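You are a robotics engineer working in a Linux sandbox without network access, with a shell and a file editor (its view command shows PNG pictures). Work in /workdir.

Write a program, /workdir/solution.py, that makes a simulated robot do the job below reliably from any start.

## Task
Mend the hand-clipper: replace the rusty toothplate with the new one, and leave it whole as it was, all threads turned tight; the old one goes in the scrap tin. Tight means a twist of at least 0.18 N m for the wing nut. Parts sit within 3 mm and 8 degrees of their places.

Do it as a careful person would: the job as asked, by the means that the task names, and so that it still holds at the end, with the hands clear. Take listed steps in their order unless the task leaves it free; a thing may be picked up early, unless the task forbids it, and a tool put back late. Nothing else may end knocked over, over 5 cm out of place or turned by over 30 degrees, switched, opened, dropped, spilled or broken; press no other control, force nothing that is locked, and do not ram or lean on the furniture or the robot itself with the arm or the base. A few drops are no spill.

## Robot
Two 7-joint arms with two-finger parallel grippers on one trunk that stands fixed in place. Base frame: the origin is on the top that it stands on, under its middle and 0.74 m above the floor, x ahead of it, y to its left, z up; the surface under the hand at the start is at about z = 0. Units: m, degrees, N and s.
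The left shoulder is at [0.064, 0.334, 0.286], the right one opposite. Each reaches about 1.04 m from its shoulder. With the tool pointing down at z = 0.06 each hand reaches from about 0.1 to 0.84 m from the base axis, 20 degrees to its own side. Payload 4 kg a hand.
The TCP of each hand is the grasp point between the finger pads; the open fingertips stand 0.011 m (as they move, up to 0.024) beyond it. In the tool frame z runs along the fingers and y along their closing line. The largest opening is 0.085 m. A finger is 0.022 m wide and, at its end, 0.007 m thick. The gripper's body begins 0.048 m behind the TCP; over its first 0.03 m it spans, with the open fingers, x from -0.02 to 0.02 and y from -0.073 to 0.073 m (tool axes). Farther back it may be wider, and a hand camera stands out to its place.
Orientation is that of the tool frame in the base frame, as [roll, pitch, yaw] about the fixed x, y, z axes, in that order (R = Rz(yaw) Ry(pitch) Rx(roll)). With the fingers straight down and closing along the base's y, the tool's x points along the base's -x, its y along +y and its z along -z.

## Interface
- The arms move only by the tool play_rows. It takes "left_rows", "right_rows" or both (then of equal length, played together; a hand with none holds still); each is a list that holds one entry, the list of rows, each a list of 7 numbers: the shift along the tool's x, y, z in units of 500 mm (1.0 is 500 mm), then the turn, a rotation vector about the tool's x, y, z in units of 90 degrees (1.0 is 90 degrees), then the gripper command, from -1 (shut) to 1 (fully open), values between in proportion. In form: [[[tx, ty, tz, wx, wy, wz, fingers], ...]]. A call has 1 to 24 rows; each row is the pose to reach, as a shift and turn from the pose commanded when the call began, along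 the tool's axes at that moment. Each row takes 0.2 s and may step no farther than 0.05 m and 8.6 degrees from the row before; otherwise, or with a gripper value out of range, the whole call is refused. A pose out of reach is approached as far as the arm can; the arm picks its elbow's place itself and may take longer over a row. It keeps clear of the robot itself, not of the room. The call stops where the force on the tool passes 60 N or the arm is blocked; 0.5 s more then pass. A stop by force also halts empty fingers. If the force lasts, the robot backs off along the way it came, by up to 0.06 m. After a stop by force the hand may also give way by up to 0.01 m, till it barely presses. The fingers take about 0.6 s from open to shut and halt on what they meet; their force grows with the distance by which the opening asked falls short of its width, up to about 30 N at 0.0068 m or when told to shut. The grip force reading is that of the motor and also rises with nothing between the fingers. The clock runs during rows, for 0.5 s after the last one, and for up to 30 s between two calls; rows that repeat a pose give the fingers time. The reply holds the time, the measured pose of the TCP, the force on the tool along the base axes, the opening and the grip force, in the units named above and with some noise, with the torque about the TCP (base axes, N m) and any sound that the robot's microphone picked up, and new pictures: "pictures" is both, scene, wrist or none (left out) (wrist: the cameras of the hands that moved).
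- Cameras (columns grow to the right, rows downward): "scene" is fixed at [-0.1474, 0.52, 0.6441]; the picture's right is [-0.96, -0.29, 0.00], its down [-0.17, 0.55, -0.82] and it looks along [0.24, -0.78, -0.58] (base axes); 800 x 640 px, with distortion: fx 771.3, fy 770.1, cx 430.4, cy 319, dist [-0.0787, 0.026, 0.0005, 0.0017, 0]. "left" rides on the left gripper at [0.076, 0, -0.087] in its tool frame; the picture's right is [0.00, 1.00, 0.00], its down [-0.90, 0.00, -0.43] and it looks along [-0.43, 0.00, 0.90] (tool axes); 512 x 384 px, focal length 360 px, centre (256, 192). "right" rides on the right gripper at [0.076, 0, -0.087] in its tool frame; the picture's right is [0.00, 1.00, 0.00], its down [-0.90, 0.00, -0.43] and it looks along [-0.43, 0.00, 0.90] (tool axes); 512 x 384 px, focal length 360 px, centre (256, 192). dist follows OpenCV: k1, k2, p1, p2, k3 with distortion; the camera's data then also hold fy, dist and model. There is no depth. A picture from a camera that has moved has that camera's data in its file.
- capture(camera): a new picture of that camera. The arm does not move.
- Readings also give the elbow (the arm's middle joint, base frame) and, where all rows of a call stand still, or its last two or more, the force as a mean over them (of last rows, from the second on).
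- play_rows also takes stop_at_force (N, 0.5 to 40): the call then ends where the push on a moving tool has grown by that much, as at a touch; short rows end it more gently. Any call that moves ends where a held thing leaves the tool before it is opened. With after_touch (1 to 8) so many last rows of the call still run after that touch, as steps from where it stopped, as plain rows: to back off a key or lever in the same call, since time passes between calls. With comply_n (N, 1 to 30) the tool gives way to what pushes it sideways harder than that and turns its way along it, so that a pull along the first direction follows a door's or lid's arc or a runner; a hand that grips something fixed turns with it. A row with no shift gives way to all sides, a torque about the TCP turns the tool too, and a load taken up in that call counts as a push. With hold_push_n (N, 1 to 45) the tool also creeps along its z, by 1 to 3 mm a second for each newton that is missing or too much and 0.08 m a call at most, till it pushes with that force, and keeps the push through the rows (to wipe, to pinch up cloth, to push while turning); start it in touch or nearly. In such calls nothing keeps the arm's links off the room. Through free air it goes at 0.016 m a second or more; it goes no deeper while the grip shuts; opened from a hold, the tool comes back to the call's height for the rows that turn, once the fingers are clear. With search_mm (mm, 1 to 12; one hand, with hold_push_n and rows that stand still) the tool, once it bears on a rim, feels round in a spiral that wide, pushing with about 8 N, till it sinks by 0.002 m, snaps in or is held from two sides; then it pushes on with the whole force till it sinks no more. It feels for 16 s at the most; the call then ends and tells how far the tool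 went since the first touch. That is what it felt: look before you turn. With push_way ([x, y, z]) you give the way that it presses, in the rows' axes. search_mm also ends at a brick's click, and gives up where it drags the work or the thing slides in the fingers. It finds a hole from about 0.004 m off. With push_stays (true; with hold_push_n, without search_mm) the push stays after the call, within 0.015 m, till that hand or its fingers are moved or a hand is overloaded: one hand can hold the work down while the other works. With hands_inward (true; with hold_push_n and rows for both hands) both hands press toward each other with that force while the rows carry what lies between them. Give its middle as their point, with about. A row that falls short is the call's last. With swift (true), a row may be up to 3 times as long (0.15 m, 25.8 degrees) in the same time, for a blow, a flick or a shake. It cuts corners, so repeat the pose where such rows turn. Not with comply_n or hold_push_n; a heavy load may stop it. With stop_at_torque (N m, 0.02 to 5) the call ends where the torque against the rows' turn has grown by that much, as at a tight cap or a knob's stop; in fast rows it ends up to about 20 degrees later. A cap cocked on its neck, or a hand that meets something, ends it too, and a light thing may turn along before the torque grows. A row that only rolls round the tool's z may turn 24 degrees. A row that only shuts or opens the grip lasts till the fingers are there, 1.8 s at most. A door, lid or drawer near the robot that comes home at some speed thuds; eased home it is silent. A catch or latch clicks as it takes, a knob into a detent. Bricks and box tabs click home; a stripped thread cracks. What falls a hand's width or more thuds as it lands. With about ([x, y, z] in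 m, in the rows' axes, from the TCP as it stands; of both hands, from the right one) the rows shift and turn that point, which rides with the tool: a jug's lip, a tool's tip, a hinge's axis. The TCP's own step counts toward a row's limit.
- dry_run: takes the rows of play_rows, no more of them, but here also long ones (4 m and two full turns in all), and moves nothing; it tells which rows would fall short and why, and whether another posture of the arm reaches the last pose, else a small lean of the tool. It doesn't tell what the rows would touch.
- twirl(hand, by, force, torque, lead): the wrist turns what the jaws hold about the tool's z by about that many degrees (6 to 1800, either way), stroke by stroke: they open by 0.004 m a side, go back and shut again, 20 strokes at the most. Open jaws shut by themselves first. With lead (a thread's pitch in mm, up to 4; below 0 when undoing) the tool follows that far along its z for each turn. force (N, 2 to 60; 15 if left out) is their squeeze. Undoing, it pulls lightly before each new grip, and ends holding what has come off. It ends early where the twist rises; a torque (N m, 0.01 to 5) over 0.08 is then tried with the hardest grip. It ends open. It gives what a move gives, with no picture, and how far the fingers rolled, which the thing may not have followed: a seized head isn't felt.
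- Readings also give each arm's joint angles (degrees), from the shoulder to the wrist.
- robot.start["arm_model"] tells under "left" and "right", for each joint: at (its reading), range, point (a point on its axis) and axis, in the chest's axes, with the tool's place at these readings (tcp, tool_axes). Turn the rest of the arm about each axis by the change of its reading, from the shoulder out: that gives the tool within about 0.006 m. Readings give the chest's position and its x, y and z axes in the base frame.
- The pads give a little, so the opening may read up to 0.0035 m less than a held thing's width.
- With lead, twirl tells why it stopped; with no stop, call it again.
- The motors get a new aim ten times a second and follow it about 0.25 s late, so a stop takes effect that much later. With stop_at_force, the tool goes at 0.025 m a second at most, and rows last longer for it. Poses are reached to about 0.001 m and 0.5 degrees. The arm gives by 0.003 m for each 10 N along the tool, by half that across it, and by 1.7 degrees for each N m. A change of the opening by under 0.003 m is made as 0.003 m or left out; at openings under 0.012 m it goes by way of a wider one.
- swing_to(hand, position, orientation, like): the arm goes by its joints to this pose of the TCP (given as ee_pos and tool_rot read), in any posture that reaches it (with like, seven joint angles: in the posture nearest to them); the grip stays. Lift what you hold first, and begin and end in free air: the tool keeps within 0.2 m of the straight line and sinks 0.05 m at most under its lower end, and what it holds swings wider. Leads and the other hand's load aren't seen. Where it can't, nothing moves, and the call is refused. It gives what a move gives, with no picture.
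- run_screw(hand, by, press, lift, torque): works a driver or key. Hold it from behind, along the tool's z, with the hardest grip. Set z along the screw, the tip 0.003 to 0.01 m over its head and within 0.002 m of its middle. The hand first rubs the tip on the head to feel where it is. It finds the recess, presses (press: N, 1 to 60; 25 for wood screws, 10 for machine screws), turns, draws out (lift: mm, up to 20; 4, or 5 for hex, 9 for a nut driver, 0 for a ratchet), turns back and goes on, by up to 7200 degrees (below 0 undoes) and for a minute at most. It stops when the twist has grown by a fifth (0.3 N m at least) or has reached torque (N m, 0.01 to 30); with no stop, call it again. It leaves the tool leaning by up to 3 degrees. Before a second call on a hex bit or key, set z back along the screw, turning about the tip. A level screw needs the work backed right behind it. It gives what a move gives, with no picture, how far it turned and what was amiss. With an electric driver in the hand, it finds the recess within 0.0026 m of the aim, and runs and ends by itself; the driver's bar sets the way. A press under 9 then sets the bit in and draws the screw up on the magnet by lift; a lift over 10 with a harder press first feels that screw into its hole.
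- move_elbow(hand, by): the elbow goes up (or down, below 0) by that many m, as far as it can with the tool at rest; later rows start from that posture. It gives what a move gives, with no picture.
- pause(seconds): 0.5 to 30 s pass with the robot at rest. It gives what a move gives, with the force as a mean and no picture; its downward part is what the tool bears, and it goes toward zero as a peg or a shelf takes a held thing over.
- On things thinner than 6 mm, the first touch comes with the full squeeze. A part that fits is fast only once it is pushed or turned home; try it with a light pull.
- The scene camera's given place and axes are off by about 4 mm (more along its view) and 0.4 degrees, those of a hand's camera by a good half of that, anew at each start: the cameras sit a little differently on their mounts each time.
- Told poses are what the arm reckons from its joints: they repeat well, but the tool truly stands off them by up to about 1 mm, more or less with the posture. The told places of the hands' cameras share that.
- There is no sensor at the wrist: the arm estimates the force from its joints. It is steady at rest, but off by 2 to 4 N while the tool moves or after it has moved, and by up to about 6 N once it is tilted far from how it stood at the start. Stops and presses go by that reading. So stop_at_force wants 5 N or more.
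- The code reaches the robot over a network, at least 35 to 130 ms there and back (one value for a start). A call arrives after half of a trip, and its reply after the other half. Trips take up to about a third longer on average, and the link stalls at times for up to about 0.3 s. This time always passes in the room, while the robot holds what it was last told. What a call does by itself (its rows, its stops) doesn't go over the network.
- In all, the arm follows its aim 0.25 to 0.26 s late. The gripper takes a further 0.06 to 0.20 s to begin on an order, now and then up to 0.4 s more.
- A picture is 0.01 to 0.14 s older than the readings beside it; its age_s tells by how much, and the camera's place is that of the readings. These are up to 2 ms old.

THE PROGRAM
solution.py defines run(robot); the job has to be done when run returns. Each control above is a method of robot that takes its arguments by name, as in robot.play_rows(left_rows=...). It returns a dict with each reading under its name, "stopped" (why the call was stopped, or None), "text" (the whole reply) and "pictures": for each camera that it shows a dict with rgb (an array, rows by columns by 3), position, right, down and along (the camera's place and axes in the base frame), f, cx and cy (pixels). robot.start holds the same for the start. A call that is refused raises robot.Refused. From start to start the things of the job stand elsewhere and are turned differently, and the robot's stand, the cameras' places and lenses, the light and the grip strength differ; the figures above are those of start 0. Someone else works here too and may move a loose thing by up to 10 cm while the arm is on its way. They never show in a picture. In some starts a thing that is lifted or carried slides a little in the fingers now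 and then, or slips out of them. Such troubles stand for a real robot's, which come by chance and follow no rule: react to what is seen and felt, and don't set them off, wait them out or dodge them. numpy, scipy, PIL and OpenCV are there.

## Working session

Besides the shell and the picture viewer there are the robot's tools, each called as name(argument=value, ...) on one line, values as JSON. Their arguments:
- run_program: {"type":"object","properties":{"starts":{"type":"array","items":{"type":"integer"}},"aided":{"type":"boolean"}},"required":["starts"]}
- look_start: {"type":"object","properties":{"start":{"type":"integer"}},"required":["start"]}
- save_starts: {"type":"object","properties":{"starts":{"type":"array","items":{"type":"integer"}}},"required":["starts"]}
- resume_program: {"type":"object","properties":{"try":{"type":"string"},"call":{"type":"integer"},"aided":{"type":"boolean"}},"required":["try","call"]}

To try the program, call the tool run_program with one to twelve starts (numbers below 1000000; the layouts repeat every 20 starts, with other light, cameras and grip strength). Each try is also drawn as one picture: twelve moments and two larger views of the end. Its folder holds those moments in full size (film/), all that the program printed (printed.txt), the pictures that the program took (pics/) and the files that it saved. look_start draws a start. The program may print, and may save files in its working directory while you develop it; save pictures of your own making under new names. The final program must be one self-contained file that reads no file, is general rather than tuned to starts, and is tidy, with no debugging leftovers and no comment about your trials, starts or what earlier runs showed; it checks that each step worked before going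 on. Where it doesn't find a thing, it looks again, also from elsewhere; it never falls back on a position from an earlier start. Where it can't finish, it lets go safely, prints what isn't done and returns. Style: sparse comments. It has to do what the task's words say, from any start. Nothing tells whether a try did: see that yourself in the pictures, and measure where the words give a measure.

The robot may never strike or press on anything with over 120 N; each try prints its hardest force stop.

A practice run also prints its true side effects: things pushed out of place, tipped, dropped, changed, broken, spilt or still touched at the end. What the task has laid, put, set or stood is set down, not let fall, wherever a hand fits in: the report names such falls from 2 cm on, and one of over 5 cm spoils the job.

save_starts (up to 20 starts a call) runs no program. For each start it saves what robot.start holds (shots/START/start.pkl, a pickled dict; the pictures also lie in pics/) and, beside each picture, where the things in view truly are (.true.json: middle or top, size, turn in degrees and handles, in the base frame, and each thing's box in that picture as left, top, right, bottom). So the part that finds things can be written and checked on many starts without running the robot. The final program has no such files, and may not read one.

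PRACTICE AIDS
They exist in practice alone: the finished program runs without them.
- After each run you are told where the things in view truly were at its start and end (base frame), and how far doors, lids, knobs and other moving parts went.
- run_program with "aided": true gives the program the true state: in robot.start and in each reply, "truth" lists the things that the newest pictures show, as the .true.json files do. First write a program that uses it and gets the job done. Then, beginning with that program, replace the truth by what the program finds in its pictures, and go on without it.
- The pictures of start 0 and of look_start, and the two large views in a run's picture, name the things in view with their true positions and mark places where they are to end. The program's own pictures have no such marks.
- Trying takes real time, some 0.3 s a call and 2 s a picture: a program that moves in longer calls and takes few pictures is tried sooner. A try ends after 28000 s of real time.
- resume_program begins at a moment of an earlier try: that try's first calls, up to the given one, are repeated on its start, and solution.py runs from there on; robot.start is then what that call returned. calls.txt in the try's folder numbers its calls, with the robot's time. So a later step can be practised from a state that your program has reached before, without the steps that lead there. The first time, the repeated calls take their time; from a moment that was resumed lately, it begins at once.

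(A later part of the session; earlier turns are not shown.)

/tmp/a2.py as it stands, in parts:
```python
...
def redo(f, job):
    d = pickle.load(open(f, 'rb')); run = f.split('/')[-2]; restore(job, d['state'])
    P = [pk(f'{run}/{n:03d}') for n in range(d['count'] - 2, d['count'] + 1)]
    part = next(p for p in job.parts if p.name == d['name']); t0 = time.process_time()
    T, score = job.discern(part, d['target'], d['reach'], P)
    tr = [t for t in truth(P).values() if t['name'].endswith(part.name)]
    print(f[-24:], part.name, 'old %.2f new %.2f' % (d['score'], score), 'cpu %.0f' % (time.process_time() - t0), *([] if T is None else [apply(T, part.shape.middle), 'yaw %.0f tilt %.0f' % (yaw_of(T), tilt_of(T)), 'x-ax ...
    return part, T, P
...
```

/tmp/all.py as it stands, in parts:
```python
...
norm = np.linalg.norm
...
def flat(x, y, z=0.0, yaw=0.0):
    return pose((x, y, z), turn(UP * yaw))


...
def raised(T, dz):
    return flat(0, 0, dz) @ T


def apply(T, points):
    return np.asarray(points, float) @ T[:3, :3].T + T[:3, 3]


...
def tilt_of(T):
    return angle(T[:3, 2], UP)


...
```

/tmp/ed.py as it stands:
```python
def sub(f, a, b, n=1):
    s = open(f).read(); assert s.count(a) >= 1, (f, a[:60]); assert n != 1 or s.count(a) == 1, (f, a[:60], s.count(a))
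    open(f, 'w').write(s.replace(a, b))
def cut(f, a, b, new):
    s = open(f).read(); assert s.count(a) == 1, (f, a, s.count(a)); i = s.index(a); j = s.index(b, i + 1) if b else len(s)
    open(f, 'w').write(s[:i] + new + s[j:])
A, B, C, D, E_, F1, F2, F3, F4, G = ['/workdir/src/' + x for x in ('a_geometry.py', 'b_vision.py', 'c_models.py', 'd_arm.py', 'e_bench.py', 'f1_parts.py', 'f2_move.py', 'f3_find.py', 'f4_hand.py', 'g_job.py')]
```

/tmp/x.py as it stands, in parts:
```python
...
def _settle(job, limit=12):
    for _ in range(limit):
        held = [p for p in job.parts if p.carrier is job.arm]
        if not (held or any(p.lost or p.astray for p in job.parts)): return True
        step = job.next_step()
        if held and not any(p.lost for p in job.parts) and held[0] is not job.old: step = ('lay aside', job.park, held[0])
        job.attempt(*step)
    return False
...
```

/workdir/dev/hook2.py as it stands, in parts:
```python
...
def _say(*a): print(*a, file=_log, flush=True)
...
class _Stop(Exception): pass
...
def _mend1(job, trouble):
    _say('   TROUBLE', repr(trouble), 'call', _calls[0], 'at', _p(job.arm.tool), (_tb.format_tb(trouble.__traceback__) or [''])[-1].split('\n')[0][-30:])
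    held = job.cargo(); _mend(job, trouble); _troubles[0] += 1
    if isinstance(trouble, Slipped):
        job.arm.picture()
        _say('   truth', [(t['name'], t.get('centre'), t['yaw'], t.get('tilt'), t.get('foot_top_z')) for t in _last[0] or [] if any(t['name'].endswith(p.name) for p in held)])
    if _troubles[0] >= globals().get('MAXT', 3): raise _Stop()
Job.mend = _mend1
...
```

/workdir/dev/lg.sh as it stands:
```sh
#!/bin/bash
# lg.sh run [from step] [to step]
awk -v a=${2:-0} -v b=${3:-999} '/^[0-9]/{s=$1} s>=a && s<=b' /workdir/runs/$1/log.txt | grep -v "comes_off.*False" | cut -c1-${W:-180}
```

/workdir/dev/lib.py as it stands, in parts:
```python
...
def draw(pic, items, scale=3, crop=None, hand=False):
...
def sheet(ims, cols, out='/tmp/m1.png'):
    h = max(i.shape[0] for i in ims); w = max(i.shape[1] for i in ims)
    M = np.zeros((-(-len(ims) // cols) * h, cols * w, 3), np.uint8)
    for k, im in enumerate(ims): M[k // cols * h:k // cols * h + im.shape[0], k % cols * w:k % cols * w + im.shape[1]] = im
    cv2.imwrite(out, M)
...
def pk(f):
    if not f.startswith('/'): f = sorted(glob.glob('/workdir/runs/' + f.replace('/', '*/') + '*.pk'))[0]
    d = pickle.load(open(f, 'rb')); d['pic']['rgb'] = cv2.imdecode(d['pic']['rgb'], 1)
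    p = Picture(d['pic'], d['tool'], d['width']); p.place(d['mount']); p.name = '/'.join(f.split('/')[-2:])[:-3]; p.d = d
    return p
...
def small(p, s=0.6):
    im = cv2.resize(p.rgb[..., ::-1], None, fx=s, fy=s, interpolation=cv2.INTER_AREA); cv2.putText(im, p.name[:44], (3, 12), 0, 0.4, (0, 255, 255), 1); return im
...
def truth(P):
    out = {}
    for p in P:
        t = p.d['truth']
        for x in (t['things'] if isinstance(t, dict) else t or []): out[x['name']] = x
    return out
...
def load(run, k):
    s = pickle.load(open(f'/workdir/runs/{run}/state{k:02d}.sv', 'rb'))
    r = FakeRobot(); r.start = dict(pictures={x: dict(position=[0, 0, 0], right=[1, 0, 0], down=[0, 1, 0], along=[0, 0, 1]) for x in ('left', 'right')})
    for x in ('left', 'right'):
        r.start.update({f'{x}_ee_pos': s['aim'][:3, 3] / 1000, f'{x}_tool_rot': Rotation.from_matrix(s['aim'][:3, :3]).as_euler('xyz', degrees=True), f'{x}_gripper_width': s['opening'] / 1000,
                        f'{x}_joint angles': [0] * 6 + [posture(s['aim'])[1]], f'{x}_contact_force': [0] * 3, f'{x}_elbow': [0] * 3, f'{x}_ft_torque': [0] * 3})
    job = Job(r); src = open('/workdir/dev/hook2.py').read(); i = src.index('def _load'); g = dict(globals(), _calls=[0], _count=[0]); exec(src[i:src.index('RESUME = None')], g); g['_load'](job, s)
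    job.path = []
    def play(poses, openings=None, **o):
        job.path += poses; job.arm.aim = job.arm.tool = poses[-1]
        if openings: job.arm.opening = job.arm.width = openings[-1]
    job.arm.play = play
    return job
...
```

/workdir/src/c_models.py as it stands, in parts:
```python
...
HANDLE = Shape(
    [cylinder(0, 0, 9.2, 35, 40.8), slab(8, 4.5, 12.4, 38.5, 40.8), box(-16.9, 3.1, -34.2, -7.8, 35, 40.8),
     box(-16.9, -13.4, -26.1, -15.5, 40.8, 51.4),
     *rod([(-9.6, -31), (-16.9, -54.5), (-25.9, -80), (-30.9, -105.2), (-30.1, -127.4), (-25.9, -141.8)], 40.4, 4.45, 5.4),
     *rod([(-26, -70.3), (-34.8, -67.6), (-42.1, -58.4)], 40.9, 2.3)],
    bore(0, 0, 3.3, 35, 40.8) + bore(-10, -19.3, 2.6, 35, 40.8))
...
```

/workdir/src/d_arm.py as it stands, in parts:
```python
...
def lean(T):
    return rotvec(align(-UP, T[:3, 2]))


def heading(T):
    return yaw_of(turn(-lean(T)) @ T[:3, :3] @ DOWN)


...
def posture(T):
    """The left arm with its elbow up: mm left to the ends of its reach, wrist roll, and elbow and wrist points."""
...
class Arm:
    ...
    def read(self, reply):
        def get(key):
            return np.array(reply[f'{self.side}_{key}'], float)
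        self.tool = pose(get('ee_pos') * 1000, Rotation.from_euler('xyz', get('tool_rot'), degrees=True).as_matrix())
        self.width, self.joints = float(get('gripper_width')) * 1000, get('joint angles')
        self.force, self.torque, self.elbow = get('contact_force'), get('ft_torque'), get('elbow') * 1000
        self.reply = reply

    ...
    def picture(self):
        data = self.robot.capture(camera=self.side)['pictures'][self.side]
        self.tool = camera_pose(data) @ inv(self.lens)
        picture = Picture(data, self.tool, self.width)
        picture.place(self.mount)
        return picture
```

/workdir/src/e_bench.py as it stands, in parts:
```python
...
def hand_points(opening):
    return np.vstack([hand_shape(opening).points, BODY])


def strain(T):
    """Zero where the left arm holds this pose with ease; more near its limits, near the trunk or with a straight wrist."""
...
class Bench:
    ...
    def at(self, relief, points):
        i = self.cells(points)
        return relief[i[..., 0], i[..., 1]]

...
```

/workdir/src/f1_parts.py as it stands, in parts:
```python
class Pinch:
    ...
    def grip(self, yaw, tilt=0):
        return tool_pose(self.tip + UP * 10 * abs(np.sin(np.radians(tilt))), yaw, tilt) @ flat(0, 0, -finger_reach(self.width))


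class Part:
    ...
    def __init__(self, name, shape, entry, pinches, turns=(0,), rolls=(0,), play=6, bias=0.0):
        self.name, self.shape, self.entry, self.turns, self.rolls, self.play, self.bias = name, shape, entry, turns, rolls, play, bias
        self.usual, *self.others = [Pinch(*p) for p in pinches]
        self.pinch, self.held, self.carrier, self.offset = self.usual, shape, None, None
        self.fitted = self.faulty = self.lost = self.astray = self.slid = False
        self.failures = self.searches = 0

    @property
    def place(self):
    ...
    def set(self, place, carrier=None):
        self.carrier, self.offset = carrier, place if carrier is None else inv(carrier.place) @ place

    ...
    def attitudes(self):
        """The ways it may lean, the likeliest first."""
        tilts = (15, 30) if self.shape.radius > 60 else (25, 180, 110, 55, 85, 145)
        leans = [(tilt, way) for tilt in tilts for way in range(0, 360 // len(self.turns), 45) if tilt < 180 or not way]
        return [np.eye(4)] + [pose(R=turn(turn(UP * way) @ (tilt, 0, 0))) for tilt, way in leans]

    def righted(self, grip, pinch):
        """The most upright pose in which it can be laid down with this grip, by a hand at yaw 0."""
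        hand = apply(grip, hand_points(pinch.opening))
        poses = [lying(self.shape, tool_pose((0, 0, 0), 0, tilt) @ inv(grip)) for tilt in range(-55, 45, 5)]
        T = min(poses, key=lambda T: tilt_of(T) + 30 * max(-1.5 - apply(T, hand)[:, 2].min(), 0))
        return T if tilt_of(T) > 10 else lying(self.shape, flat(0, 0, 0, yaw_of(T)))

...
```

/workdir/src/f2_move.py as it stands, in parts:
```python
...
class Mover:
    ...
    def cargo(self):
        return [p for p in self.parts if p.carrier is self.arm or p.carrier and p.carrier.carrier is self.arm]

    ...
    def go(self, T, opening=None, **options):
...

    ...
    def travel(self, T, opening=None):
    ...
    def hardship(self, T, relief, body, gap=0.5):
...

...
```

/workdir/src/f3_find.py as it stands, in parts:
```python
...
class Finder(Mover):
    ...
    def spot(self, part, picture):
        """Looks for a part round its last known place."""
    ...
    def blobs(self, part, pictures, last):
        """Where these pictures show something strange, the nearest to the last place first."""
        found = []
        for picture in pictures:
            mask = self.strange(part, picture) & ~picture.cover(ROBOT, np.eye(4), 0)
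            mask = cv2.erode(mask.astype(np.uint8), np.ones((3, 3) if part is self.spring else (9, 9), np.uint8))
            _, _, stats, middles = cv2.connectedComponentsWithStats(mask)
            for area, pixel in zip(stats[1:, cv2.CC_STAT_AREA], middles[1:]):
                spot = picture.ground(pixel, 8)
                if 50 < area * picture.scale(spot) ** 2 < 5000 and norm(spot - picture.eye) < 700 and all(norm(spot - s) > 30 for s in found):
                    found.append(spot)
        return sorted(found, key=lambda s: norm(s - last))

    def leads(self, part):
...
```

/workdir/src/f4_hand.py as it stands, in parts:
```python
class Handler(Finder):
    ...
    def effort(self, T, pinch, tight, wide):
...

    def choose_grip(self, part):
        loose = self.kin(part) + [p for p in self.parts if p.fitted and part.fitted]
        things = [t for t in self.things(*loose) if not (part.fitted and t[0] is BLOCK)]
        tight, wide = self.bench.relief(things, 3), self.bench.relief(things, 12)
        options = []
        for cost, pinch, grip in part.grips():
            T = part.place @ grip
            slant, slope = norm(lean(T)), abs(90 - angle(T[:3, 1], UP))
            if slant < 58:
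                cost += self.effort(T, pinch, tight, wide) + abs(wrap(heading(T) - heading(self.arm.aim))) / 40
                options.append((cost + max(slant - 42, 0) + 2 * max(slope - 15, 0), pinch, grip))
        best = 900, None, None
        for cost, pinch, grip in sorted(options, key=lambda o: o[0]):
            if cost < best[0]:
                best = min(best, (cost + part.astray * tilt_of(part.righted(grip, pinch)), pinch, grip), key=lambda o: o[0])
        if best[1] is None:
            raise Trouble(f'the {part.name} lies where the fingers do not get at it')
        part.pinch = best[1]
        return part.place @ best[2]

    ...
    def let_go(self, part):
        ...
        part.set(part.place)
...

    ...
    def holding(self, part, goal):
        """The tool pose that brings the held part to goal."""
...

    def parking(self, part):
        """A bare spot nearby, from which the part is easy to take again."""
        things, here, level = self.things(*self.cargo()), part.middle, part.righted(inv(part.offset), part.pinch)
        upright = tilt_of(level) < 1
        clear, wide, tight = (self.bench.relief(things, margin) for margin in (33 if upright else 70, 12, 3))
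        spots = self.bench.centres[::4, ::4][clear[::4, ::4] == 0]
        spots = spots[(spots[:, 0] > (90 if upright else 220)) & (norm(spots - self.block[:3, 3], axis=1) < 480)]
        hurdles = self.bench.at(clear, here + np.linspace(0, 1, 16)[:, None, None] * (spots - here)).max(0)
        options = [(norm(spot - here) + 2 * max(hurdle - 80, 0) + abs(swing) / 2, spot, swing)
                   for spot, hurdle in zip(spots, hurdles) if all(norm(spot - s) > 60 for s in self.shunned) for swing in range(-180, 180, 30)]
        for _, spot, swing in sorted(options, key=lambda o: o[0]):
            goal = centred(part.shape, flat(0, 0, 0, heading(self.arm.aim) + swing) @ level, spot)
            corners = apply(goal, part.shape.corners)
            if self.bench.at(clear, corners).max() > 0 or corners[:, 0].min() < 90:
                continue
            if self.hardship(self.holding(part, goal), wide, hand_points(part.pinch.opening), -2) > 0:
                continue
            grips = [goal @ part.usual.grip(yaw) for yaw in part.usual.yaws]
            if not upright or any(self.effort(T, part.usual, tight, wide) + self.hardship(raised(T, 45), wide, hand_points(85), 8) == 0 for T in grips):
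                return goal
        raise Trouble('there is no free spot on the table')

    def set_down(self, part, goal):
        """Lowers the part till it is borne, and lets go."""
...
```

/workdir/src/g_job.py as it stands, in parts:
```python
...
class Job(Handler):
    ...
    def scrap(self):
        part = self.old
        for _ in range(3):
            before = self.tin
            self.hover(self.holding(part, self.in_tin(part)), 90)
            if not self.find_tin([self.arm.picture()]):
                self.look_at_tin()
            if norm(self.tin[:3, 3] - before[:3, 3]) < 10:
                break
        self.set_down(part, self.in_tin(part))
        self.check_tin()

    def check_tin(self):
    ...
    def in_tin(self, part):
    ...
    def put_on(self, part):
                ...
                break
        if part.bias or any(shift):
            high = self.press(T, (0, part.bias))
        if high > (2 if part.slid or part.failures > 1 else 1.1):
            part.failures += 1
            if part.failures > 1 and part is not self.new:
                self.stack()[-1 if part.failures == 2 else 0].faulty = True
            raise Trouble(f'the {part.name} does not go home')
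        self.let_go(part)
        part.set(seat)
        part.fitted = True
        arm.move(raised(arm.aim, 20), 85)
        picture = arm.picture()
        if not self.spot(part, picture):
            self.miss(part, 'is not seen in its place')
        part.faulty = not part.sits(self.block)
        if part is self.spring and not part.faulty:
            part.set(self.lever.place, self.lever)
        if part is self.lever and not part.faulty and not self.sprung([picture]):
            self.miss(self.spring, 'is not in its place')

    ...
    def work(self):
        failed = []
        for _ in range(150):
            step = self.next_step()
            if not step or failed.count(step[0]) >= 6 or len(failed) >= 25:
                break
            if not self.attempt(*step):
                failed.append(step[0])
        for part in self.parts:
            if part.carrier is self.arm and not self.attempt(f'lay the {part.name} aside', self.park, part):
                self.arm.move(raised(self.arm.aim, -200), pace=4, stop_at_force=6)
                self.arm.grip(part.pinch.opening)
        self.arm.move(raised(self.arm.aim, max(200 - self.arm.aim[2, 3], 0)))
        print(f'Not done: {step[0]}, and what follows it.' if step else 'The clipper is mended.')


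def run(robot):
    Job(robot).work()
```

```bash
cd /workdir; W=200 dev/lg.sh 026_start23 | grep -v "regard\|block\|twist\|stop_at_torque\|play .* None at" | head -150
```

```text
=== DROP lever (20, -70) 70 0 0 -42
   t336 spot #37 finger lever (158.4 -94.8 -41.5 y-29.6 t0.0) w85.3 True  score 0.66
   t347 pick #38 finger lever (158.3 -94.6 -29.3 y-29.6 t0.1) w9.5 None  score 0.55
=== FAILED Trouble('there is no free way')
13 lay the finger lever aside | call 218 t 347 cpu 2
   t349 parking #38 finger lever (158.2 -94.5 -29.5 y-29.6 t0.1) w9.5 (158.4 -94.0 -41.5 y-29.6 t0.0)  
      play {'stop_at_force': 5} touch at [ 149.8 -144.4   25.3] goal [ 149.6  -144.4    18.58] F [ 0.2 -0.6  0.7] tq [0.13 0.09 0.12] q7 -146.9 []
   t356 set_down #39 finger lever (158.4 -94.0 -41.5 y-29.6 t0.0) w20.0 None  
   t356 spot #40 finger lever (158.2 -94.0 -41.5 y-29.5 t0.0) w20.0 True  score 0.62
=== DROP handle (-8, -50) 86 0 10 0
   t360 spot #41 thumb handle (412.1 9.4 -35.0 y29.0 t0.0) w85.3 True  score 0.71
   t371 pick #42 thumb handle (411.6 9.5 -22.9 y28.9 t0.1) w9.5 None  score 0.67
   TROUBLE Slipped('test') call 244 at (282.1 -247.2 111.2 y15.1 t179.6) 
   truth [('thumb handle', [0.193, -0.271, 0.02], -126.0, 164, [-0.01, 0.05])]
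14 find the thumb handle | call 247 t 380 cpu 4
      discern #47 thumb handle [ 163.31 -265.22    8.  ] 96.88785457030218 score 0.00 cpu 57 ([0.193, -0.271, 0.02], -126.0, 164, [-0.01, 0.05])
      discern #50 thumb handle [ 282.24 -265.49   20.  ] 130 score 0.00 cpu 128 ([0.193, -0.271, 0.02], -126.0, 164, [-0.01, 0.05])
      discern #60 thumb handle [ 199.66 -285.34    8.  ] 96.88785457030218 score 0.00 cpu 67 ([0.193, -0.271, 0.02], -126.0, 164, [-0.01, 0.05])
      discern #63 thumb handle [ 173.88 -198.1     8.  ] 96.88785457030218 score 0.00 cpu 44 ([0.193, -0.271, 0.02], -126.0, 164, [-0.01, 0.05])
      discern #66 thumb handle [ 144.62 -254.55    8.  ] 96.88785457030218 score 0.00 cpu 39 ([0.193, -0.271, 0.02], -126.0, 164, [-0.01, 0.05])
      discern #69 thumb handle [617.86  -5.7    8.  ] 96.88785457030218 score 0.00 cpu 14
      discern #72 thumb handle [303.3  331.22   8.  ] 96.88785457030218 score 0.00 cpu 30
      discern #75 thumb handle [ 290.34 -260.39   30.  ] 130 score 0.00 cpu 120 ([0.193, -0.271, 0.02], -126.0, 164, [-0.01, 0.05])
      discern #78 thumb handle [279.67  17.52   0.  ] 80 score 0.00 cpu 86
   TROUBLE Trouble('the thumb handle is not to be seen') call 338 at (258.9 17.4 115.7 y169.8 t179.8) ion.py", line 1101, in recover
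15 find the thumb handle | call 340 t 757 cpu 594
      discern #82 thumb handle [ 163.23 -260.06    8.  ] 96.88785457030218 score 0.00 cpu 49 ([0.193, -0.271, 0.02], -126.0, 164, [-0.01, 0.05])
      discern #85 thumb handle [ 282.24 -265.49   20.  ] 130 score 0.00 cpu 137 ([0.193, -0.271, 0.02], -126.0, 164, [-0.01, 0.05])
      discern #95 thumb handle [ 212.26 -293.81    8.  ] 96.88785457030218 score 0.00 cpu 62 ([0.193, -0.271, 0.02], -126.0, 164, [-0.01, 0.05])
      discern #98 thumb handle [ 182.91 -274.65    8.  ] 96.88785457030218 score 0.00 cpu 63 ([0.193, -0.271, 0.02], -126.0, 164, [-0.01, 0.05])
      discern #101 thumb handle [ 140.55 -252.04    8.  ] 96.88785457030218 score 0.00 cpu 38 ([0.193, -0.271, 0.02], -126.0, 164, [-0.01, 0.05])
      discern #104 thumb handle [627.21   4.96   8.  ] 96.88785457030218 score 0.00 cpu 11
      discern #107 thumb handle [323.83 351.98   8.  ] 96.88785457030218 score 0.00 cpu 42
      discern #110 thumb handle [ 290.34 -260.39   30.  ] 130 score 0.00 cpu 121 ([0.193, -0.271, 0.02], -126.0, 164, [-0.01, 0.05])
      discern #113 thumb handle [279.67  17.52   0.  ] 80 score 0.00 cpu 98
   TROUBLE Trouble('the thumb handle is not to be seen') call 438 at (286.0 -2.1 116.0 y-162.1 t179.8) ion.py", line 1101, in recover
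16 find the thumb handle | call 440 t 1156 cpu 1220
      discern #117 thumb handle [ 173.8  -261.09    8.  ] 96.88785457030218 score 0.35 cpu 63 [ 254.78 -313.38   52.87] yaw -122 tilt 21 ([0.193, -0.271, 0.02], -126.0, 164, [-0.01, 0.05])
      discern #120 thumb handle [ 282.24 -265.49   20.  ] 130 score 0.00 cpu 142 ([0.193, -0.271, 0.02], -126.0, 164, [-0.01, 0.05])
      discern #130 thumb handle [ 202.91 -292.81    8.  ] 96.88785457030218 score 0.00 cpu 82 ([0.193, -0.271, 0.02], -126.0, 164, [-0.01, 0.05])
      discern #133 thumb handle [ 175.65 -271.68    8.  ] 96.88785457030218 score 0.00 cpu 66 ([0.193, -0.271, 0.02], -126.0, 164, [-0.01, 0.05])
      discern #136 thumb handle [ 144.59 -255.49    8.  ] 96.88785457030218 score 0.33 cpu 46 [ 233.25 -291.94   45.93] yaw -107 tilt 24 ([0.193, -0.271, 0.02], -126.0, 164, [-0.01, 0.05])
      play {} short at [324.1 380.5 126.9] goal [322.58 381.32 121.76] F [ 0.7  0.2 -1.1] tq [-0.11  0.18 -0.02] q7 175.1 []
   TROUBLE Trouble('the arm did not get where it was sent') call 508 at (324.1 380.5 126.9 y88.4 t154.7) "solution.py", line 844, in go
17 find the thumb handle | call 510 t 1407 cpu 1622
      askew True elbow off 167 roll off 31 [-174.2  -32.7 -119.   124.8  -44.4   71.   173.7] (323.8 380.3 135.1 y88.4 t154.8)
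   TROUBLE Trouble('the arm did not get where it was sent') call 524 at (168.5 -216.6 118.3 y-82.7 t168.9) "solution.py", line 844, in go
18 find the thumb handle | call 526 t 1430 cpu 1623
      discern #144 thumb handle [ 164.02 -263.32    8.  ] 96.88785457030218 score 0.00 cpu 56 ([0.193, -0.271, 0.02], -126.0, 164, [-0.01, 0.05])
      discern #147 thumb handle [ 282.24 -265.49   20.  ] 130 score 0.00 cpu 147 ([0.193, -0.271, 0.02], -126.0, 164, [-0.01, 0.05])
      discern #157 thumb handle [ 199.82 -284.41    8.  ] 96.88785457030218 score 0.26 cpu 73 [ 261.92 -327.09   52.  ] yaw -130 tilt 15 ([0.193, -0.271, 0.02], -126.0, 164, [-0.01, 0.05])
      discern #160 thumb handle [ 175.76 -196.68    8.  ] 96.88785457030218 score 0.00 cpu 54 ([0.193, -0.271, 0.02], -126.0, 164, [-0.01, 0.05])
      discern #163 thumb handle [ 144.74 -254.36    8.  ] 96.88785457030218 score 0.26 cpu 46 [ 231.23 -290.26   40.86] yaw -109 tilt 33 ([0.193, -0.271, 0.02], -126.0, 164, [-0.01, 0.05])
      discern #166 thumb handle [616.39  -5.26   8.  ] 96.88785457030218 score 0.00 cpu 16
      discern #169 thumb handle [302.58 329.3    8.  ] 96.88785457030218 score 0.00 cpu 36
      discern #172 thumb handle [ 290.34 -260.39   30.  ] 130 score 0.00 cpu 127 ([0.193, -0.271, 0.02], -126.0, 164, [-0.01, 0.05])
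      discern #175 thumb handle [279.67  17.52   0.  ] 80 score 0.00 cpu 91
   TROUBLE Trouble('the thumb handle is not to be seen') call 616 at (280.3 -3.7 115.5 y173.9 t179.7) ion.py", line 1101, in recover
19 find the thumb handle | call 618 t 1813 cpu 2274
      discern #179 thumb handle [ 167.71 -257.85    8.  ] 96.88785457030218 score 0.34 cpu 61 [ 249.83 -307.05   46.76] yaw -119 tilt 25 ([0.193, -0.271, 0.02], -126.0, 164, [-0.01, 0.05])
      discern #182 thumb handle [ 282.24 -265.49   20.  ] 130 score 0.00 cpu 130 ([0.193, -0.271, 0.02], -126.0, 164, [-0.01, 0.05])
      discern #192 thumb handle [ 211.93 -292.54    8.  ] 96.88785457030218 score 0.00 cpu 68 ([0.193, -0.271, 0.02], -126.0, 164, [-0.01, 0.05])
      discern #195 thumb handle [ 184.42 -274.05    8.  ] 96.88785457030218 score 0.00 cpu 66 ([0.193, -0.271, 0.02], -126.0, 164, [-0.01, 0.05])
      discern #198 thumb handle [ 142.76 -252.28    8.  ] 96.88785457030218 score 0.00 cpu 38 ([0.193, -0.271, 0.02], -126.0, 164, [-0.01, 0.05])
      discern #201 thumb handle [628.41   5.22   8.  ] 96.88785457030218 score 0.00 cpu 17
      discern #204 thumb handle [323.31 351.72   8.  ] 96.88785457030218 score 0.00 cpu 40
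      discern #207 thumb handle [ 290.34 -260.39   30.  ] 130 score 0.00 cpu 117 ([0.193, -0.271, 0.02], -126.0, 164, [-0.01, 0.05])
      discern #210 thumb handle [279.67  17.52   0.  ] 80 score 0.00 cpu 100
   TROUBLE Trouble('the thumb handle is not to be seen') call 707 at (291.3 -0.1 115.8 y80.4 t179.6) ion.py", line 1101, in recover
20 find the thumb handle | call 709 t 2204 cpu 2915
      askew False elbow off 75 roll off 20 [-108.1  -27.7 -152.   108.6  -16.8   47.9   25. ] (291.2 -0.3 134.8 y29.8 t179.7)
      discern #214 thumb handle [ 164.71 -258.1     8.  ] 96.88785457030218 score 0.33 cpu 62 [ 248.66 -305.13   46.54] yaw -117 tilt 24 ([0.193, -0.271, 0.02], -126.0, 164, [-0.01, 0.05])
      discern #217 thumb handle [ 282.24 -265.49   20.  ] 130 score 0.00 cpu 130 ([0.193, -0.271, 0.02], -126.0, 164, [-0.01, 0.05])
      discern #227 thumb handle [ 202.57 -289.55    8.  ] 96.88785457030218 score 0.00 cpu 74 ([0.193, -0.271, 0.02], -126.0, 164, [-0.01, 0.05])
      discern #230 thumb handle [ 173.89 -269.32    8.  ] 96.88785457030218 score 0.00 cpu 71 ([0.193, -0.271, 0.02], -126.0, 164, [-0.01, 0.05])
      discern #233 thumb handle [ 145.02 -253.7     8.  ] 96.88785457030218 score 0.31 cpu 46 [ 234.51 -292.05   39.2 ] yaw -107 tilt 22 ([0.193, -0.271, 0.02], -126.0, 164, [-0.01, 0.05])
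      discern #236 thumb handle [322.2  349.81   8.  ] 96.88785457030218 score 0.00 cpu 41
      discern #239 thumb handle [237.27 405.72   8.  ] 96.88785457030218 score 0.00 cpu 47
      discern #242 thumb handle [ 290.34 -260.39   30.  ] 130 score 0.00 cpu 128 ([0.193, -0.271, 0.02], -126.0, 164, [-0.01, 0.05])
      discern #245 thumb handle [279.67  17.52   0.  ] 80 score 0.00 cpu 93
   TROUBLE Trouble('the thumb handle is not to be seen') call 803 at (280.6 -3.2 115.7 y-89.9 t180.0) ion.py", line 1101, in recover
21 find the thumb handle | call 805 t 2620 cpu 3613
      discern #249 thumb handle [ 167.93 -257.81    8.  ] 96.88785457030218 score 0.33 cpu 62 [ 251.5  -309.17   48.43] yaw -119 tilt 21 ([0.193, -0.271, 0.02], -126.0, 164, [-0.01, 0.05])
      discern #252 thumb handle [ 282.24 -265.49   20.  ] 130 score 0.00 cpu 125 ([0.193, -0.271, 0.02], -126.0, 164, [-0.01, 0.05])
      discern #262 thumb handle [ 200.45 -285.64    8.  ] 96.88785457030218 score 0.28 cpu 67 [ 263.8  -330.77   53.95] yaw -132 tilt 16 ([0.193, -0.271, 0.02], -126.0, 164, [-0.01, 0.05])
      discern #265 thumb handle [ 175.36 -196.02    8.  ] 96.88785457030218 score 0.00 cpu 51 ([0.193, -0.271, 0.02], -126.0, 164, [-0.01, 0.05])
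      discern #268 thumb handle [ 144.78 -254.14    8.  ] 96.88785457030218 score 0.23 cpu 45 [ 232.34 -292.24   37.93] yaw -108 tilt 17 ([0.193, -0.271, 0.02], -126.0, 164, [-0.01, 0.05])
      discern #271 thumb handle [617.71  -5.12   8.  ] 96.88785457030218 score 0.00 cpu 16
      discern #274 thumb handle [303.87 332.19   8.  ] 96.88785457030218 score 0.00 cpu 37
      discern #277 thumb handle [ 290.34 -260.39   30.  ] 130 score 0.00 cpu 126 ([0.193, -0.271, 0.02], -126.0, 164, [-0.01, 0.05])
      discern #280 thumb handle [279.67  17.52   0.  ] 80 score 0.00 cpu 96
   TROUBLE Trouble('the thumb handle is not to be seen') call 892 at (301.2 18.3 115.4 y-19.8 t179.7) ion.py", line 1101, in recover
```

```bash
cd /workdir; cat > /tmp/a1.py <<'E'
exec(open('/workdir/dev/lib.py').read())
P=[pk(f'026_start23/{n:03d}') for n in (44,45,46,47,58,59,71,72)]
sheet([small(p,0.7) for p in P],4)
print([ (t['name'],t['centre'],t['yaw'],t['tilt'],t.get('size')) for t in truth(P).values()])
E
python /tmp/a1.py
```

```text
[('new toothplate', [0.363, -0.113, 0.007], -128.0, 0, [0.042, 0.024, 0.015]), ('thumb handle', [0.193, -0.271, 0.02], -126.0, 164, [0.054, 0.154, 0.017]), ('finger lever', [0.14, -0.151, 0.005], -30.0, 0, [0.051, 0.162, 0.01]), ('coil spring', [0.147, -0.111, 0.009], -30.0, 10, [0.024, 0.012, 0.012]), ('head cover', [0.404, -0.212, 0.011], 0.0, 0, [0.043, 0.057, 0.022]), ('brass washer', [0.181, -0.201, 0.004], -9.0, 0, [0.02, 0.02, 0.008]), ('wing nut', [0.283, -0.115, 0.01], 159.0, 0, [0.034, 0.014, 0.019]), ('rusty toothplate', [0.279, 0.018, 0.011], 0.0, 0, [0.042, 0.024, 0.015]), ('scrap tin', [0.279, 0.019, 0.012], 121.0, 0, [0.11, 0.085, 0.024]), ('clipper leaflet', [0.591, -0.24, 0.133], -94.0, 0, [0.42, 0.193, 0.265]), ('brass thumb nut', [0.11, -0.515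, 0.007], -89.0, 0, [0.028, 0.028, 0.014]), ('clamp disc', [0.34, 0.33, 0.008], -90.0, 0, [0.1, 0.1, 0.016]), ('red hair swatch', [0.347, 0.431, 0.008], -91.0, 1, [0.025, 0.068, 0.016]), ('gold hair swatch', [0.237, 0.406, 0.008], -83.0, 1, [0.025, 0.068, 0.016]), ('black hair swatch', [0.237, 0.459, 0.008], -90.0, 1, [0.025, 0.068, 0.016])]
```

View /tmp/m1.png

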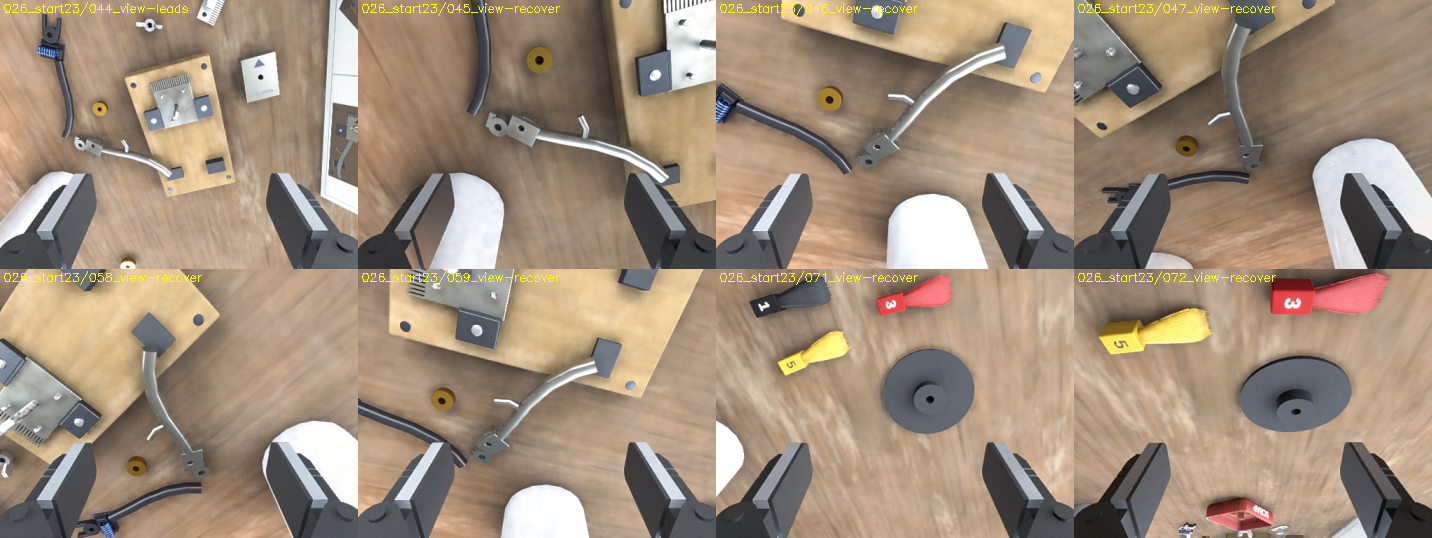

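```bash
cd /workdir; cat > /tmp/e.py <<'E'
exec(open('/tmp/ed.py').read())
sub(F1,"tilts = (15, 30) if self.shape.radius > 60 else","tilts = (15, 180, 30, 163) if self.shape.radius > 60 else")
sub(F3,'''        return sorted(found, key=lambda s: norm(s - last))
''','''        return sorted((s for s in found if part.place is None or not self.bench.at(self.bench.heights, s)), key=lambda s: norm(s - last))
''')
sub(F3,'"""Where these pictures show something strange, the nearest to the last place first."""','"""Where these pictures show something that is not on the map, the nearest to the last place first."""')
sub('/workdir/dev/hook2.py',"    if _troubles[0] >= globals().get('MAXT', 3): raise _Stop()","    if _troubles[0] >= globals().get('MAXT', 6) or 'not to be seen' in str(trouble): raise _Stop()")
E
python /tmp/e.py
cat > /tmp/a3.py <<'E'
__name__='x'
exec(open('/tmp/a2.py').read())
job=load('026_start23',14)
job.handle.lost=True
part,T,P=redo('/workdir/runs/026_start23/discern047.dc',job)
pickle.dump(T,open('/tmp/T47.pk','wb'))
sheet([draw(p,[(HANDLE,T)],1.0) for p in P],3)
E
python /tmp/a3.py
```

```text
26_start23/discern047.dc thumb handle old 0.00 new 0.48 cpu 104 [ 192.92 -272.75   22.94] yaw -84 tilt 162 x-axis [-0.59 -0.8  -0.11] ([0.193, -0.271, 0.02], -126.0, 164)
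```

```bash
cd /workdir; cat > /tmp/e.py <<'E'
exec(open('/tmp/ed.py').read())
cut(F4,"            corners = apply(goal, part.shape.corners)","            grips = [",'''            corners, T = apply(goal, part.shape.corners), self.holding(part, goal)
            corners = np.vstack([corners, corners - corners[:, 2:] * goal[:3, 2]])
            if self.bench.at(clear, corners).max() > 0 or corners[:, 0].min() < 90:
                continue
            if any(self.hardship(S, wide, hand_points(part.pinch.opening), -2) > 0 for S in ([T] if upright else [T, T @ part.withdrawal])):
                continue
''')
sub(F4,"            grips = [goal @ part.usual.grip(yaw) for yaw in part.usual.yaws]\n            if not upright or any(self.effort(T, part.usual, tight, wide) + self.hardship(raised(T, 45), wide, hand_points(85), 8) == 0 for T in grips):",
 "            grips = [goal @ part.usual.grip(yaw) for yaw in part.usual.yaws]\n            if not upright or any(self.effort(S, part.usual, tight, wide) + self.hardship(raised(S, 45), wide, hand_points(85), 8) == 0 for S in grips):")
sub(F4,'''        self.let_go(part)
        part.set(goal)

    def park(self, part):
        """A part that is laid down askew falls toward upright, and is then looked for."""
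        goal = self.parking(part)
        self.set_down(part, goal)
        part.lost = tilt_of(goal) > 1 or not self.spot(part, self.arm.picture())
''','''        self.arm.grip(part.pinch.opening)
        part.set(goal)

    def park(self, part):
        """A part that is laid down askew sinks toward upright as the hand draws back, and is then looked for."""
        goal = self.parking(part)
        self.set_down(part, goal)
        part.lost = tilt_of(goal) > 1
        if part.lost:
            self.go(self.arm.aim @ part.withdrawal, pace=8)
        self.go(raised(self.arm.aim, 30))
        part.lost = part.lost or not self.spot(part, self.arm.picture())
''')
sub(F1,"        self.failures = self.searches = 0\n","        self.failures = self.searches = 0\n        self.withdrawal = flat(0, 0, -1.2 * shape.radius)\n")
sub(G,'''        self.set_down(part, self.in_tin(part))
''','''        self.set_down(part, self.in_tin(part))
        self.go(raised(self.arm.aim, 30))
''')
E
python /tmp/e.py
cat > /tmp/a5.py <<'E'
exec(open('/workdir/dev/lib.py').read())
job=load('026_start23',14); h=job.handle; h.set(pickle.load(open('/tmp/T47.pk','rb'))); h.lost=False; h.astray=True
t0=time.time(); T=job.choose_grip(h); print('grip',T[:3,3],lean(T),heading(T),h.pinch.tip,time.time()-t0)
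job.arm.aim=job.arm.tool=T; h.set(h.place,job.arm); job.arm.aim=job.arm.tool=raised(T,50)
t0=time.time(); g=job.parking(h); S=job.holding(h,g); print(tilt_of(g),apply(g,h.shape.middle),S[:3,3],lean(S),heading(S),strain(S),time.time()-t0)
job.travel(raised(S,30)); print(len(job.path), max(p[2,3] for p in job.path), max(strain(p) for p in job.path))
E
python /tmp/a5.py
```

```text
grip [ 190.59 -268.95   42.28] [ 6.44 17.27  0.  ] 161.9500951569558 [-18.8 -60.   40.4] 0.5923981666564941
89.0 [428.   28.   81.8] [437.01  45.54  84.06] [-52.29  17.04   0.  ] 71.9500951569558 0 0.12881708145141602
20 114.05603184115259 0
```

```bash
cd /workdir; (cat dev/drops.py; echo "MAXT = 5; GO_ON = True; DROPS = [('lever', (110, -30), 30, 0, 180, -42)]"; cat <<'E'
_extra = extra
def extra(job):
    global STOP
    STOP = None
    try: _say('=== HANDLE', _settle(job, 10))
    except _Stop: return print('stopped')
    if not (job.handle.lost or job.handle.astray or job.cargo()): _extra(job)
E
) > /tmp/x.py; STOP=14 dev/build.sh runs/026_start23/state14.sv /tmp/x.py; sed -n 44,50p runs/026_start23/calls.txt | cut -c1-100; grep -n "^24[4-8]" runs/026_start23/calls.txt | cut -c1-140
```

```text
44 79.9 s play_rows
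45 83.9 s play_rows
46 89.7 s play_rows
47 92.8 s play_rows
48 97.7 s play_rows
49 100.8 s play_rows
50 105.8 s play_rows
244:244 377.7 s play_rows
245:245 378.7 s play_rows
246:246 380.3 s play_rows
247:247 380.4 s capture
248:248 381.4 s move_elbowresume at call 247
```

resume_program(try="026_start23", call=247, aided=true)

```text
start 23: the program ran to its end; ended at 635 s after 109 calls; force stops 0; side effects: none; picture: runs/027_start23/film.png
truly, at the start (base frame, m): new toothplate middle [0.363, -0.113, 0.007], turned -128.0 degrees; thumb handle middle [0.272, -0.279, 0.044], turned 0.0 degrees; finger lever middle [0.303, -0.274, 0.047], turned 0.0 degrees; head cover middle [0.29, -0.216, 0.051], turned 0.0 degrees; brass washer middle [0.29, -0.215, 0.066], turned 0.0 degrees; wing nut middle [0.29, -0.215, 0.079], turned 0.0 degrees; rusty toothplate middle [0.29, -0.193, 0.042], turned 0.0 degrees; scrap tin top [0.279, 0.019, 0.004], turned 121.0 degrees; clipper leaflet middle [0.591, -0.24, 0.133], turned -94.0 degrees; scrap tin middle [0.279, 0.019, 0.012], turned 121.0 degrees
truly, at the end (base frame, m): new toothplate middle [0.363, -0.113, 0.007], turned -128.0 degrees; thumb handle middle [0.352, 0.029, 0.026], turned 98.0 degrees; finger lever middle [0.142, -0.151, 0.005], turned -29.0 degrees; coil spring middle [0.14, -0.107, 0.009], turned -25.0 degrees; head cover middle [0.404, -0.212, 0.011], turned 0.0 degrees; brass washer middle [0.187, -0.212, 0.004], turned 0.0 degrees; wing nut middle [0.283, -0.115, 0.01], turned 159.0 degrees; rusty toothplate middle [0.262, 0.018, 0.011], turned -2.0 degrees; scrap tin top [0.279, 0.019, 0.004], turned 121.0 degrees; scrap tin middle [0.279, 0.019, 0.012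], turned 121.0 degrees; clamp disc middle [0.34, 0.33, 0.008], turned -90.0 degrees; clipper leaflet middle [0.591, -0.24, 0.133], turned -94.0 degrees; brass thumb nut middle [0.11, -0.515, 0.007], turned -89.0 degrees
stopped at 14
```

```bash
cd /workdir; W=200 dev/lg.sh 027_start23 | grep -v "regard\|block\|twist\|stop_at_torque\|play .* None at" | head -130
```

```text
14 find the thumb handle | call 248 t 380 cpu 1
      discern #47 thumb handle [ 223.35 -192.42    8.  ] 96.88785457030218 score 0.60 cpu 41 [ 254.33 -251.42   41.69] yaw 35 tilt 175 ([0.256, -0.25, 0.039], 178.0, 179, [0.028, 0.049])
   t392 recover #47 thumb handle (242.8 -184.5 84.4 y34.8 t175.0) w85.3 None   fitted False astray True
15 pick up the thumb handle | call 257 t 392 cpu 42
   t423 choose_grip #47 thumb handle (242.8 -184.5 84.4 y34.8 t175.0) w85.3 (258.1 -245.9 65.2 y152.1 t166.9)   pinch 9.3 lean [10.08  8.31  0.  ]
   t425 spot #48 thumb handle (243.4 -184.9 84.4 y34.8 t175.0) w85.3 True  score 0.50
   t425 choose_grip #48 thumb handle (243.4 -184.9 84.4 y34.8 t175.0) w85.3 (258.6 -246.3 65.2 y152.1 t166.9)   pinch 9.3 lean [10.08  8.31  0.  ]
   t437 pick #49 thumb handle (244.0 -185.0 131.0 y36.4 t175.0) w10.0 None  score 0.39
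16 lay the thumb handle aside | call 269 t 437 cpu 43
   t438 parking #49 thumb handle (244.1 -185.1 131.0 y34.1 t175.0) w10.0 (460.2 103.1 29.1 y-173.6 t113.0)  
      play {'stop_at_force': 5} touch at [450.9  60.9  80.3] goal [448.84  62.73  72.44] F [ 0.1  1.1 -1.1] tq [-0.23  0.09 -0.09] q7 89.2 []
   t448 set_down #50 thumb handle (460.2 103.1 29.1 y-173.6 t113.0) w20.0 None  
17 find the thumb handle | call 279 t 452 cpu 44
      askew False elbow off 67 roll off -7 [-18.7  44.1 -18.3 100.4 -44.   64.7 136.1] (469.2 139.5 167.0 y76.3 t125.3)
      discern #54 thumb handle [387.79  20.3    8.  ] 96.88785457030218 score 0.53 cpu 90 [386.11   9.15   9.25] yaw -9 tilt 176 ([0.387, 0.01, 0.006], 166.0, 177, [-0.007, 0.019])
   t466 recover #54 thumb handle (388.2 76.1 52.5 y-9.5 t175.7) w84.8 None   fitted False astray True
18 pick up the thumb handle | call 288 t 466 cpu 134
   t498 choose_grip #54 thumb handle (388.2 76.1 52.5 y-9.5 t175.7) w84.8 (390.9 6.6 27.4 y107.5 t142.6)   pinch 9.3 lean [36.78  7.01  0.  ]
   t505 spot #55 thumb handle (388.4 76.2 52.5 y-9.7 t175.7) w84.8 True  score 0.51
   t505 choose_grip #55 thumb handle (388.4 76.2 52.5 y-9.7 t175.7) w84.8 (390.8 6.7 27.4 y107.3 t142.6)   pinch 9.3 lean [36.81  6.87  0.  ]
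   t518 pick #56 thumb handle (387.7 76.5 99.1 y-7.8 t175.6) w9.5 None  score 0.25
19 lay the thumb handle aside | call 303 t 518 cpu 136
   t519 parking #56 thumb handle (387.7 76.4 98.9 y-7.8 t175.6) w9.5 (439.4 75.4 13.7 y173.3 t89.0)  
      play {'stop_at_force': 5} touch at [428.   55.7  84. ] goal [427.81  55.82  77.76] F [-1.9  1.3  0.6] tq [-0.23 -0.08  0.19] q7 107.5 []
   t529 set_down #57 thumb handle (439.4 75.4 13.7 y173.3 t89.0) w20.0 None  
20 find the thumb handle | call 312 t 533 cpu 136
      discern #61 thumb handle [411.32 -61.53   8.  ] 96.88785457030218 score 0.60 cpu 31 [432.47 -69.74   6.87] yaw 68 tilt 151 ([0.432, -0.068, 0.006], -128.0, 150, [-0.021, 0.034])
   t550 recover #61 thumb handle (360.1 -62.0 40.3 y68.1 t151.3) w84.8 None   fitted False astray True
21 pick up the thumb handle | call 324 t 550 cpu 168
   t582 choose_grip #61 thumb handle (360.1 -62.0 40.3 y68.1 t151.3) w84.8 (420.9 -76.2 31.0 y69.3 t139.5)   pinch 9.3 lean [ 15.85 -37.27   0.  ]
   t593 spot #62 thumb handle (360.4 -62.5 40.3 y67.9 t151.3) w84.8 True  score 0.53
   t593 choose_grip #62 thumb handle (360.4 -62.5 40.3 y67.9 t151.3) w84.8 (421.2 -77.0 31.0 y69.2 t139.5)   pinch 9.3 lean [ 15.75 -37.32   0.  ]
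   t603 pick #63 thumb handle (361.0 -62.7 86.9 y69.2 t151.3) w9.5 None  score 0.46
22 lay the thumb handle aside | call 337 t 603 cpu 169
   t604 parking #63 thumb handle (361.2 -62.7 87.0 y69.1 t151.3) w9.5 (448.1 57.4 150.3 y-4.9 t100.5)  
      play {'stop_at_force': 5} touch at [449.5  55.6  88. ] goal [449.73  56.26  82.44] F [-2.8  0.9  0.6] tq [-0.07 -0.26  0.27] q7 141.3 []
   t619 set_down #64 thumb handle (448.1 57.4 150.3 y-4.9 t100.5) w19.5 None  
23 find the thumb handle | call 347 t 623 cpu 169
      discern #68 thumb handle [367.52  34.25   8.  ] 96.88785457030218 score 0.53 cpu 114 [352.78  29.63  25.87] yaw 103 tilt 37 ([0.352, 0.029, 0.026], 98.0, 42, [-0.009, 0.06])
   t635 recover #68 thumb handle (276.3 49.3 11.6 y102.7 t37.2) w85.3 None   fitted False astray True
=== HANDLE False
```

```bash
cd /workdir; cat > /tmp/e.py <<'E'
exec(open('/tmp/ed.py').read())
sub(F1,"for tilt in range(-55, 45, 5)]","for tilt in range(-80 if self.long else -55, 45, 5)]")
sub(F1,"tilts = (15, 180, 30, 163) if self.shape.radius > 60 else","tilts = (15, 180, 30, 163) if self.long else")
sub(F1,"        self.withdrawal = flat(0, 0, -1.2 * shape.radius)\n","        self.long, self.withdrawal = shape.radius > 60, flat(0, 0, -1.2 * shape.radius)\n")
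sub(F4,"cost + part.astray * tilt_of(part.righted(grip, pinch))","cost + part.astray * (3 if part.long else 1) * tilt_of(part.righted(grip, pinch))")
E
python /tmp/e.py
cat > /tmp/a5.py <<'E'
exec(open('/workdir/dev/lib.py').read())
for k in (15,18,21):
    job=load('027_start23',k); h=job.handle
    t0=time.time(); T=job.choose_grip(h); print('grip',T[:3,3],lean(T),heading(T),'strain',strain(T),time.time()-t0)
    job.arm.aim=job.arm.tool=T; h.set(h.place,job.arm); job.arm.aim=job.arm.tool=raised(T,50)
    t0=time.time(); g=job.parking(h); S=job.holding(h,g); print('   ',tilt_of(g),apply(g,h.shape.middle),S[:3,3],lean(S),heading(S),strain(S),time.time()-t0, posture(S))
    job.travel(raised(S,30)); print('   ',len(job.path), max(p[2,3] for p in job.path), max(strain(p) for p in job.path))
E
python /tmp/a5.py
```

```text
grip [ 256.38 -240.23   66.45] [-24.24  -2.7    0.  ] -71.49410435482946 strain 2.9865384793064753 0.7585282325744629
    76.0 [536.   136.    76.26] [520.59 113.84  79.98] [ 59.92 -53.     0.  ] -131.49410435482946 0 0.7374813556671143 (np.float64(123.12066706703867), np.float64(-159.0950058876652), array([259.69, -13.15, 425.45]), array([ 318.64, -114.46,  133.72]))
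    22 130.45038319914653 8.899263982879972
grip [390.88   6.58  27.38] [36.78  7.01  0.  ] 94.10157664670764 strain 0 0.7918508052825928
    64.00000000000001 [428.    28.    75.52] [438.94  43.36  69.34] [-71.97  34.94   0.  ] 64.10157664670764 0 0.04762864112854004 (np.float64(114.686765201076), np.float64(160.98700981467812), array([459.85, 320.28, 416.76]), array([572.07, 317.55, 123.08]))
    20 113.33649262992901 0
grip [420.87 -76.24  30.96] [ 15.85 -37.27   0.  ] -23.251995717237527 strain 0 0.5791299343109131
    75.99999999999999 [428.    28.    76.26] [435.98  54.51  76.04] [-73.5   31.58   0.  ] 66.74800428276248 0 0.09548354148864746 (np.float64(120.9284135039632), np.float64(162.91886241150087), array([456.17, 333.63, 427.81]), array([556.3 , 334.55, 129.78]))
    50 120.03876206837123 12.682535212608911
```

```bash
cd /workdir; sed -i 's/_settle(job, 10)/_settle(job, 12)/' /tmp/x.py; STOP=14 dev/build.sh runs/026_start23/state14.sv /tmp/x.py
```

```text
resume at call 247
```

resume_program(try="026_start23", call=247, aided=true)

```text
start 23: the program ran to its end; ended at 681 s after 127 calls; force stops 0; side effects: hc handle is still touched; picture: runs/028_start23/film.png
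truly, at the start (base frame, m): new toothplate middle [0.363, -0.113, 0.007], turned -128.0 degrees; thumb handle middle [0.272, -0.279, 0.044], turned 0.0 degrees; finger lever middle [0.303, -0.274, 0.047], turned 0.0 degrees; head cover middle [0.29, -0.216, 0.051], turned 0.0 degrees; brass washer middle [0.29, -0.215, 0.066], turned 0.0 degrees; wing nut middle [0.29, -0.215, 0.079], turned 0.0 degrees; rusty toothplate middle [0.29, -0.193, 0.042], turned 0.0 degrees; scrap tin top [0.279, 0.019, 0.004], turned 121.0 degrees; clipper leaflet middle [0.591, -0.24, 0.133], turned -94.0 degrees; scrap tin middle [0.279, 0.019, 0.012], turned 121.0 degrees
truly, at the end (base frame, m): thumb handle middle [0.47, 0.079, 0.079], turned -108.0 degrees; finger lever middle [0.142, -0.151, 0.005], turned -29.0 degrees; coil spring middle [0.14, -0.107, 0.009], turned -25.0 degrees; head cover middle [0.404, -0.212, 0.011], turned 0.0 degrees; brass washer middle [0.187, -0.212, 0.004], turned 0.0 degrees; clamp disc middle [0.34, 0.33, 0.008], turned -90.0 degrees; clipper leaflet middle [0.591, -0.24, 0.133], turned -94.0 degrees; red hair swatch middle [0.347, 0.431, 0.008], turned -91.0 degrees; brass thumb nut middle [0.11, -0.515, 0.007], turned -89.0 degrees; purple hair swatch middle [0.347, 0.489, 0.008], turned -85.0 degrees
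stopped at 14
```

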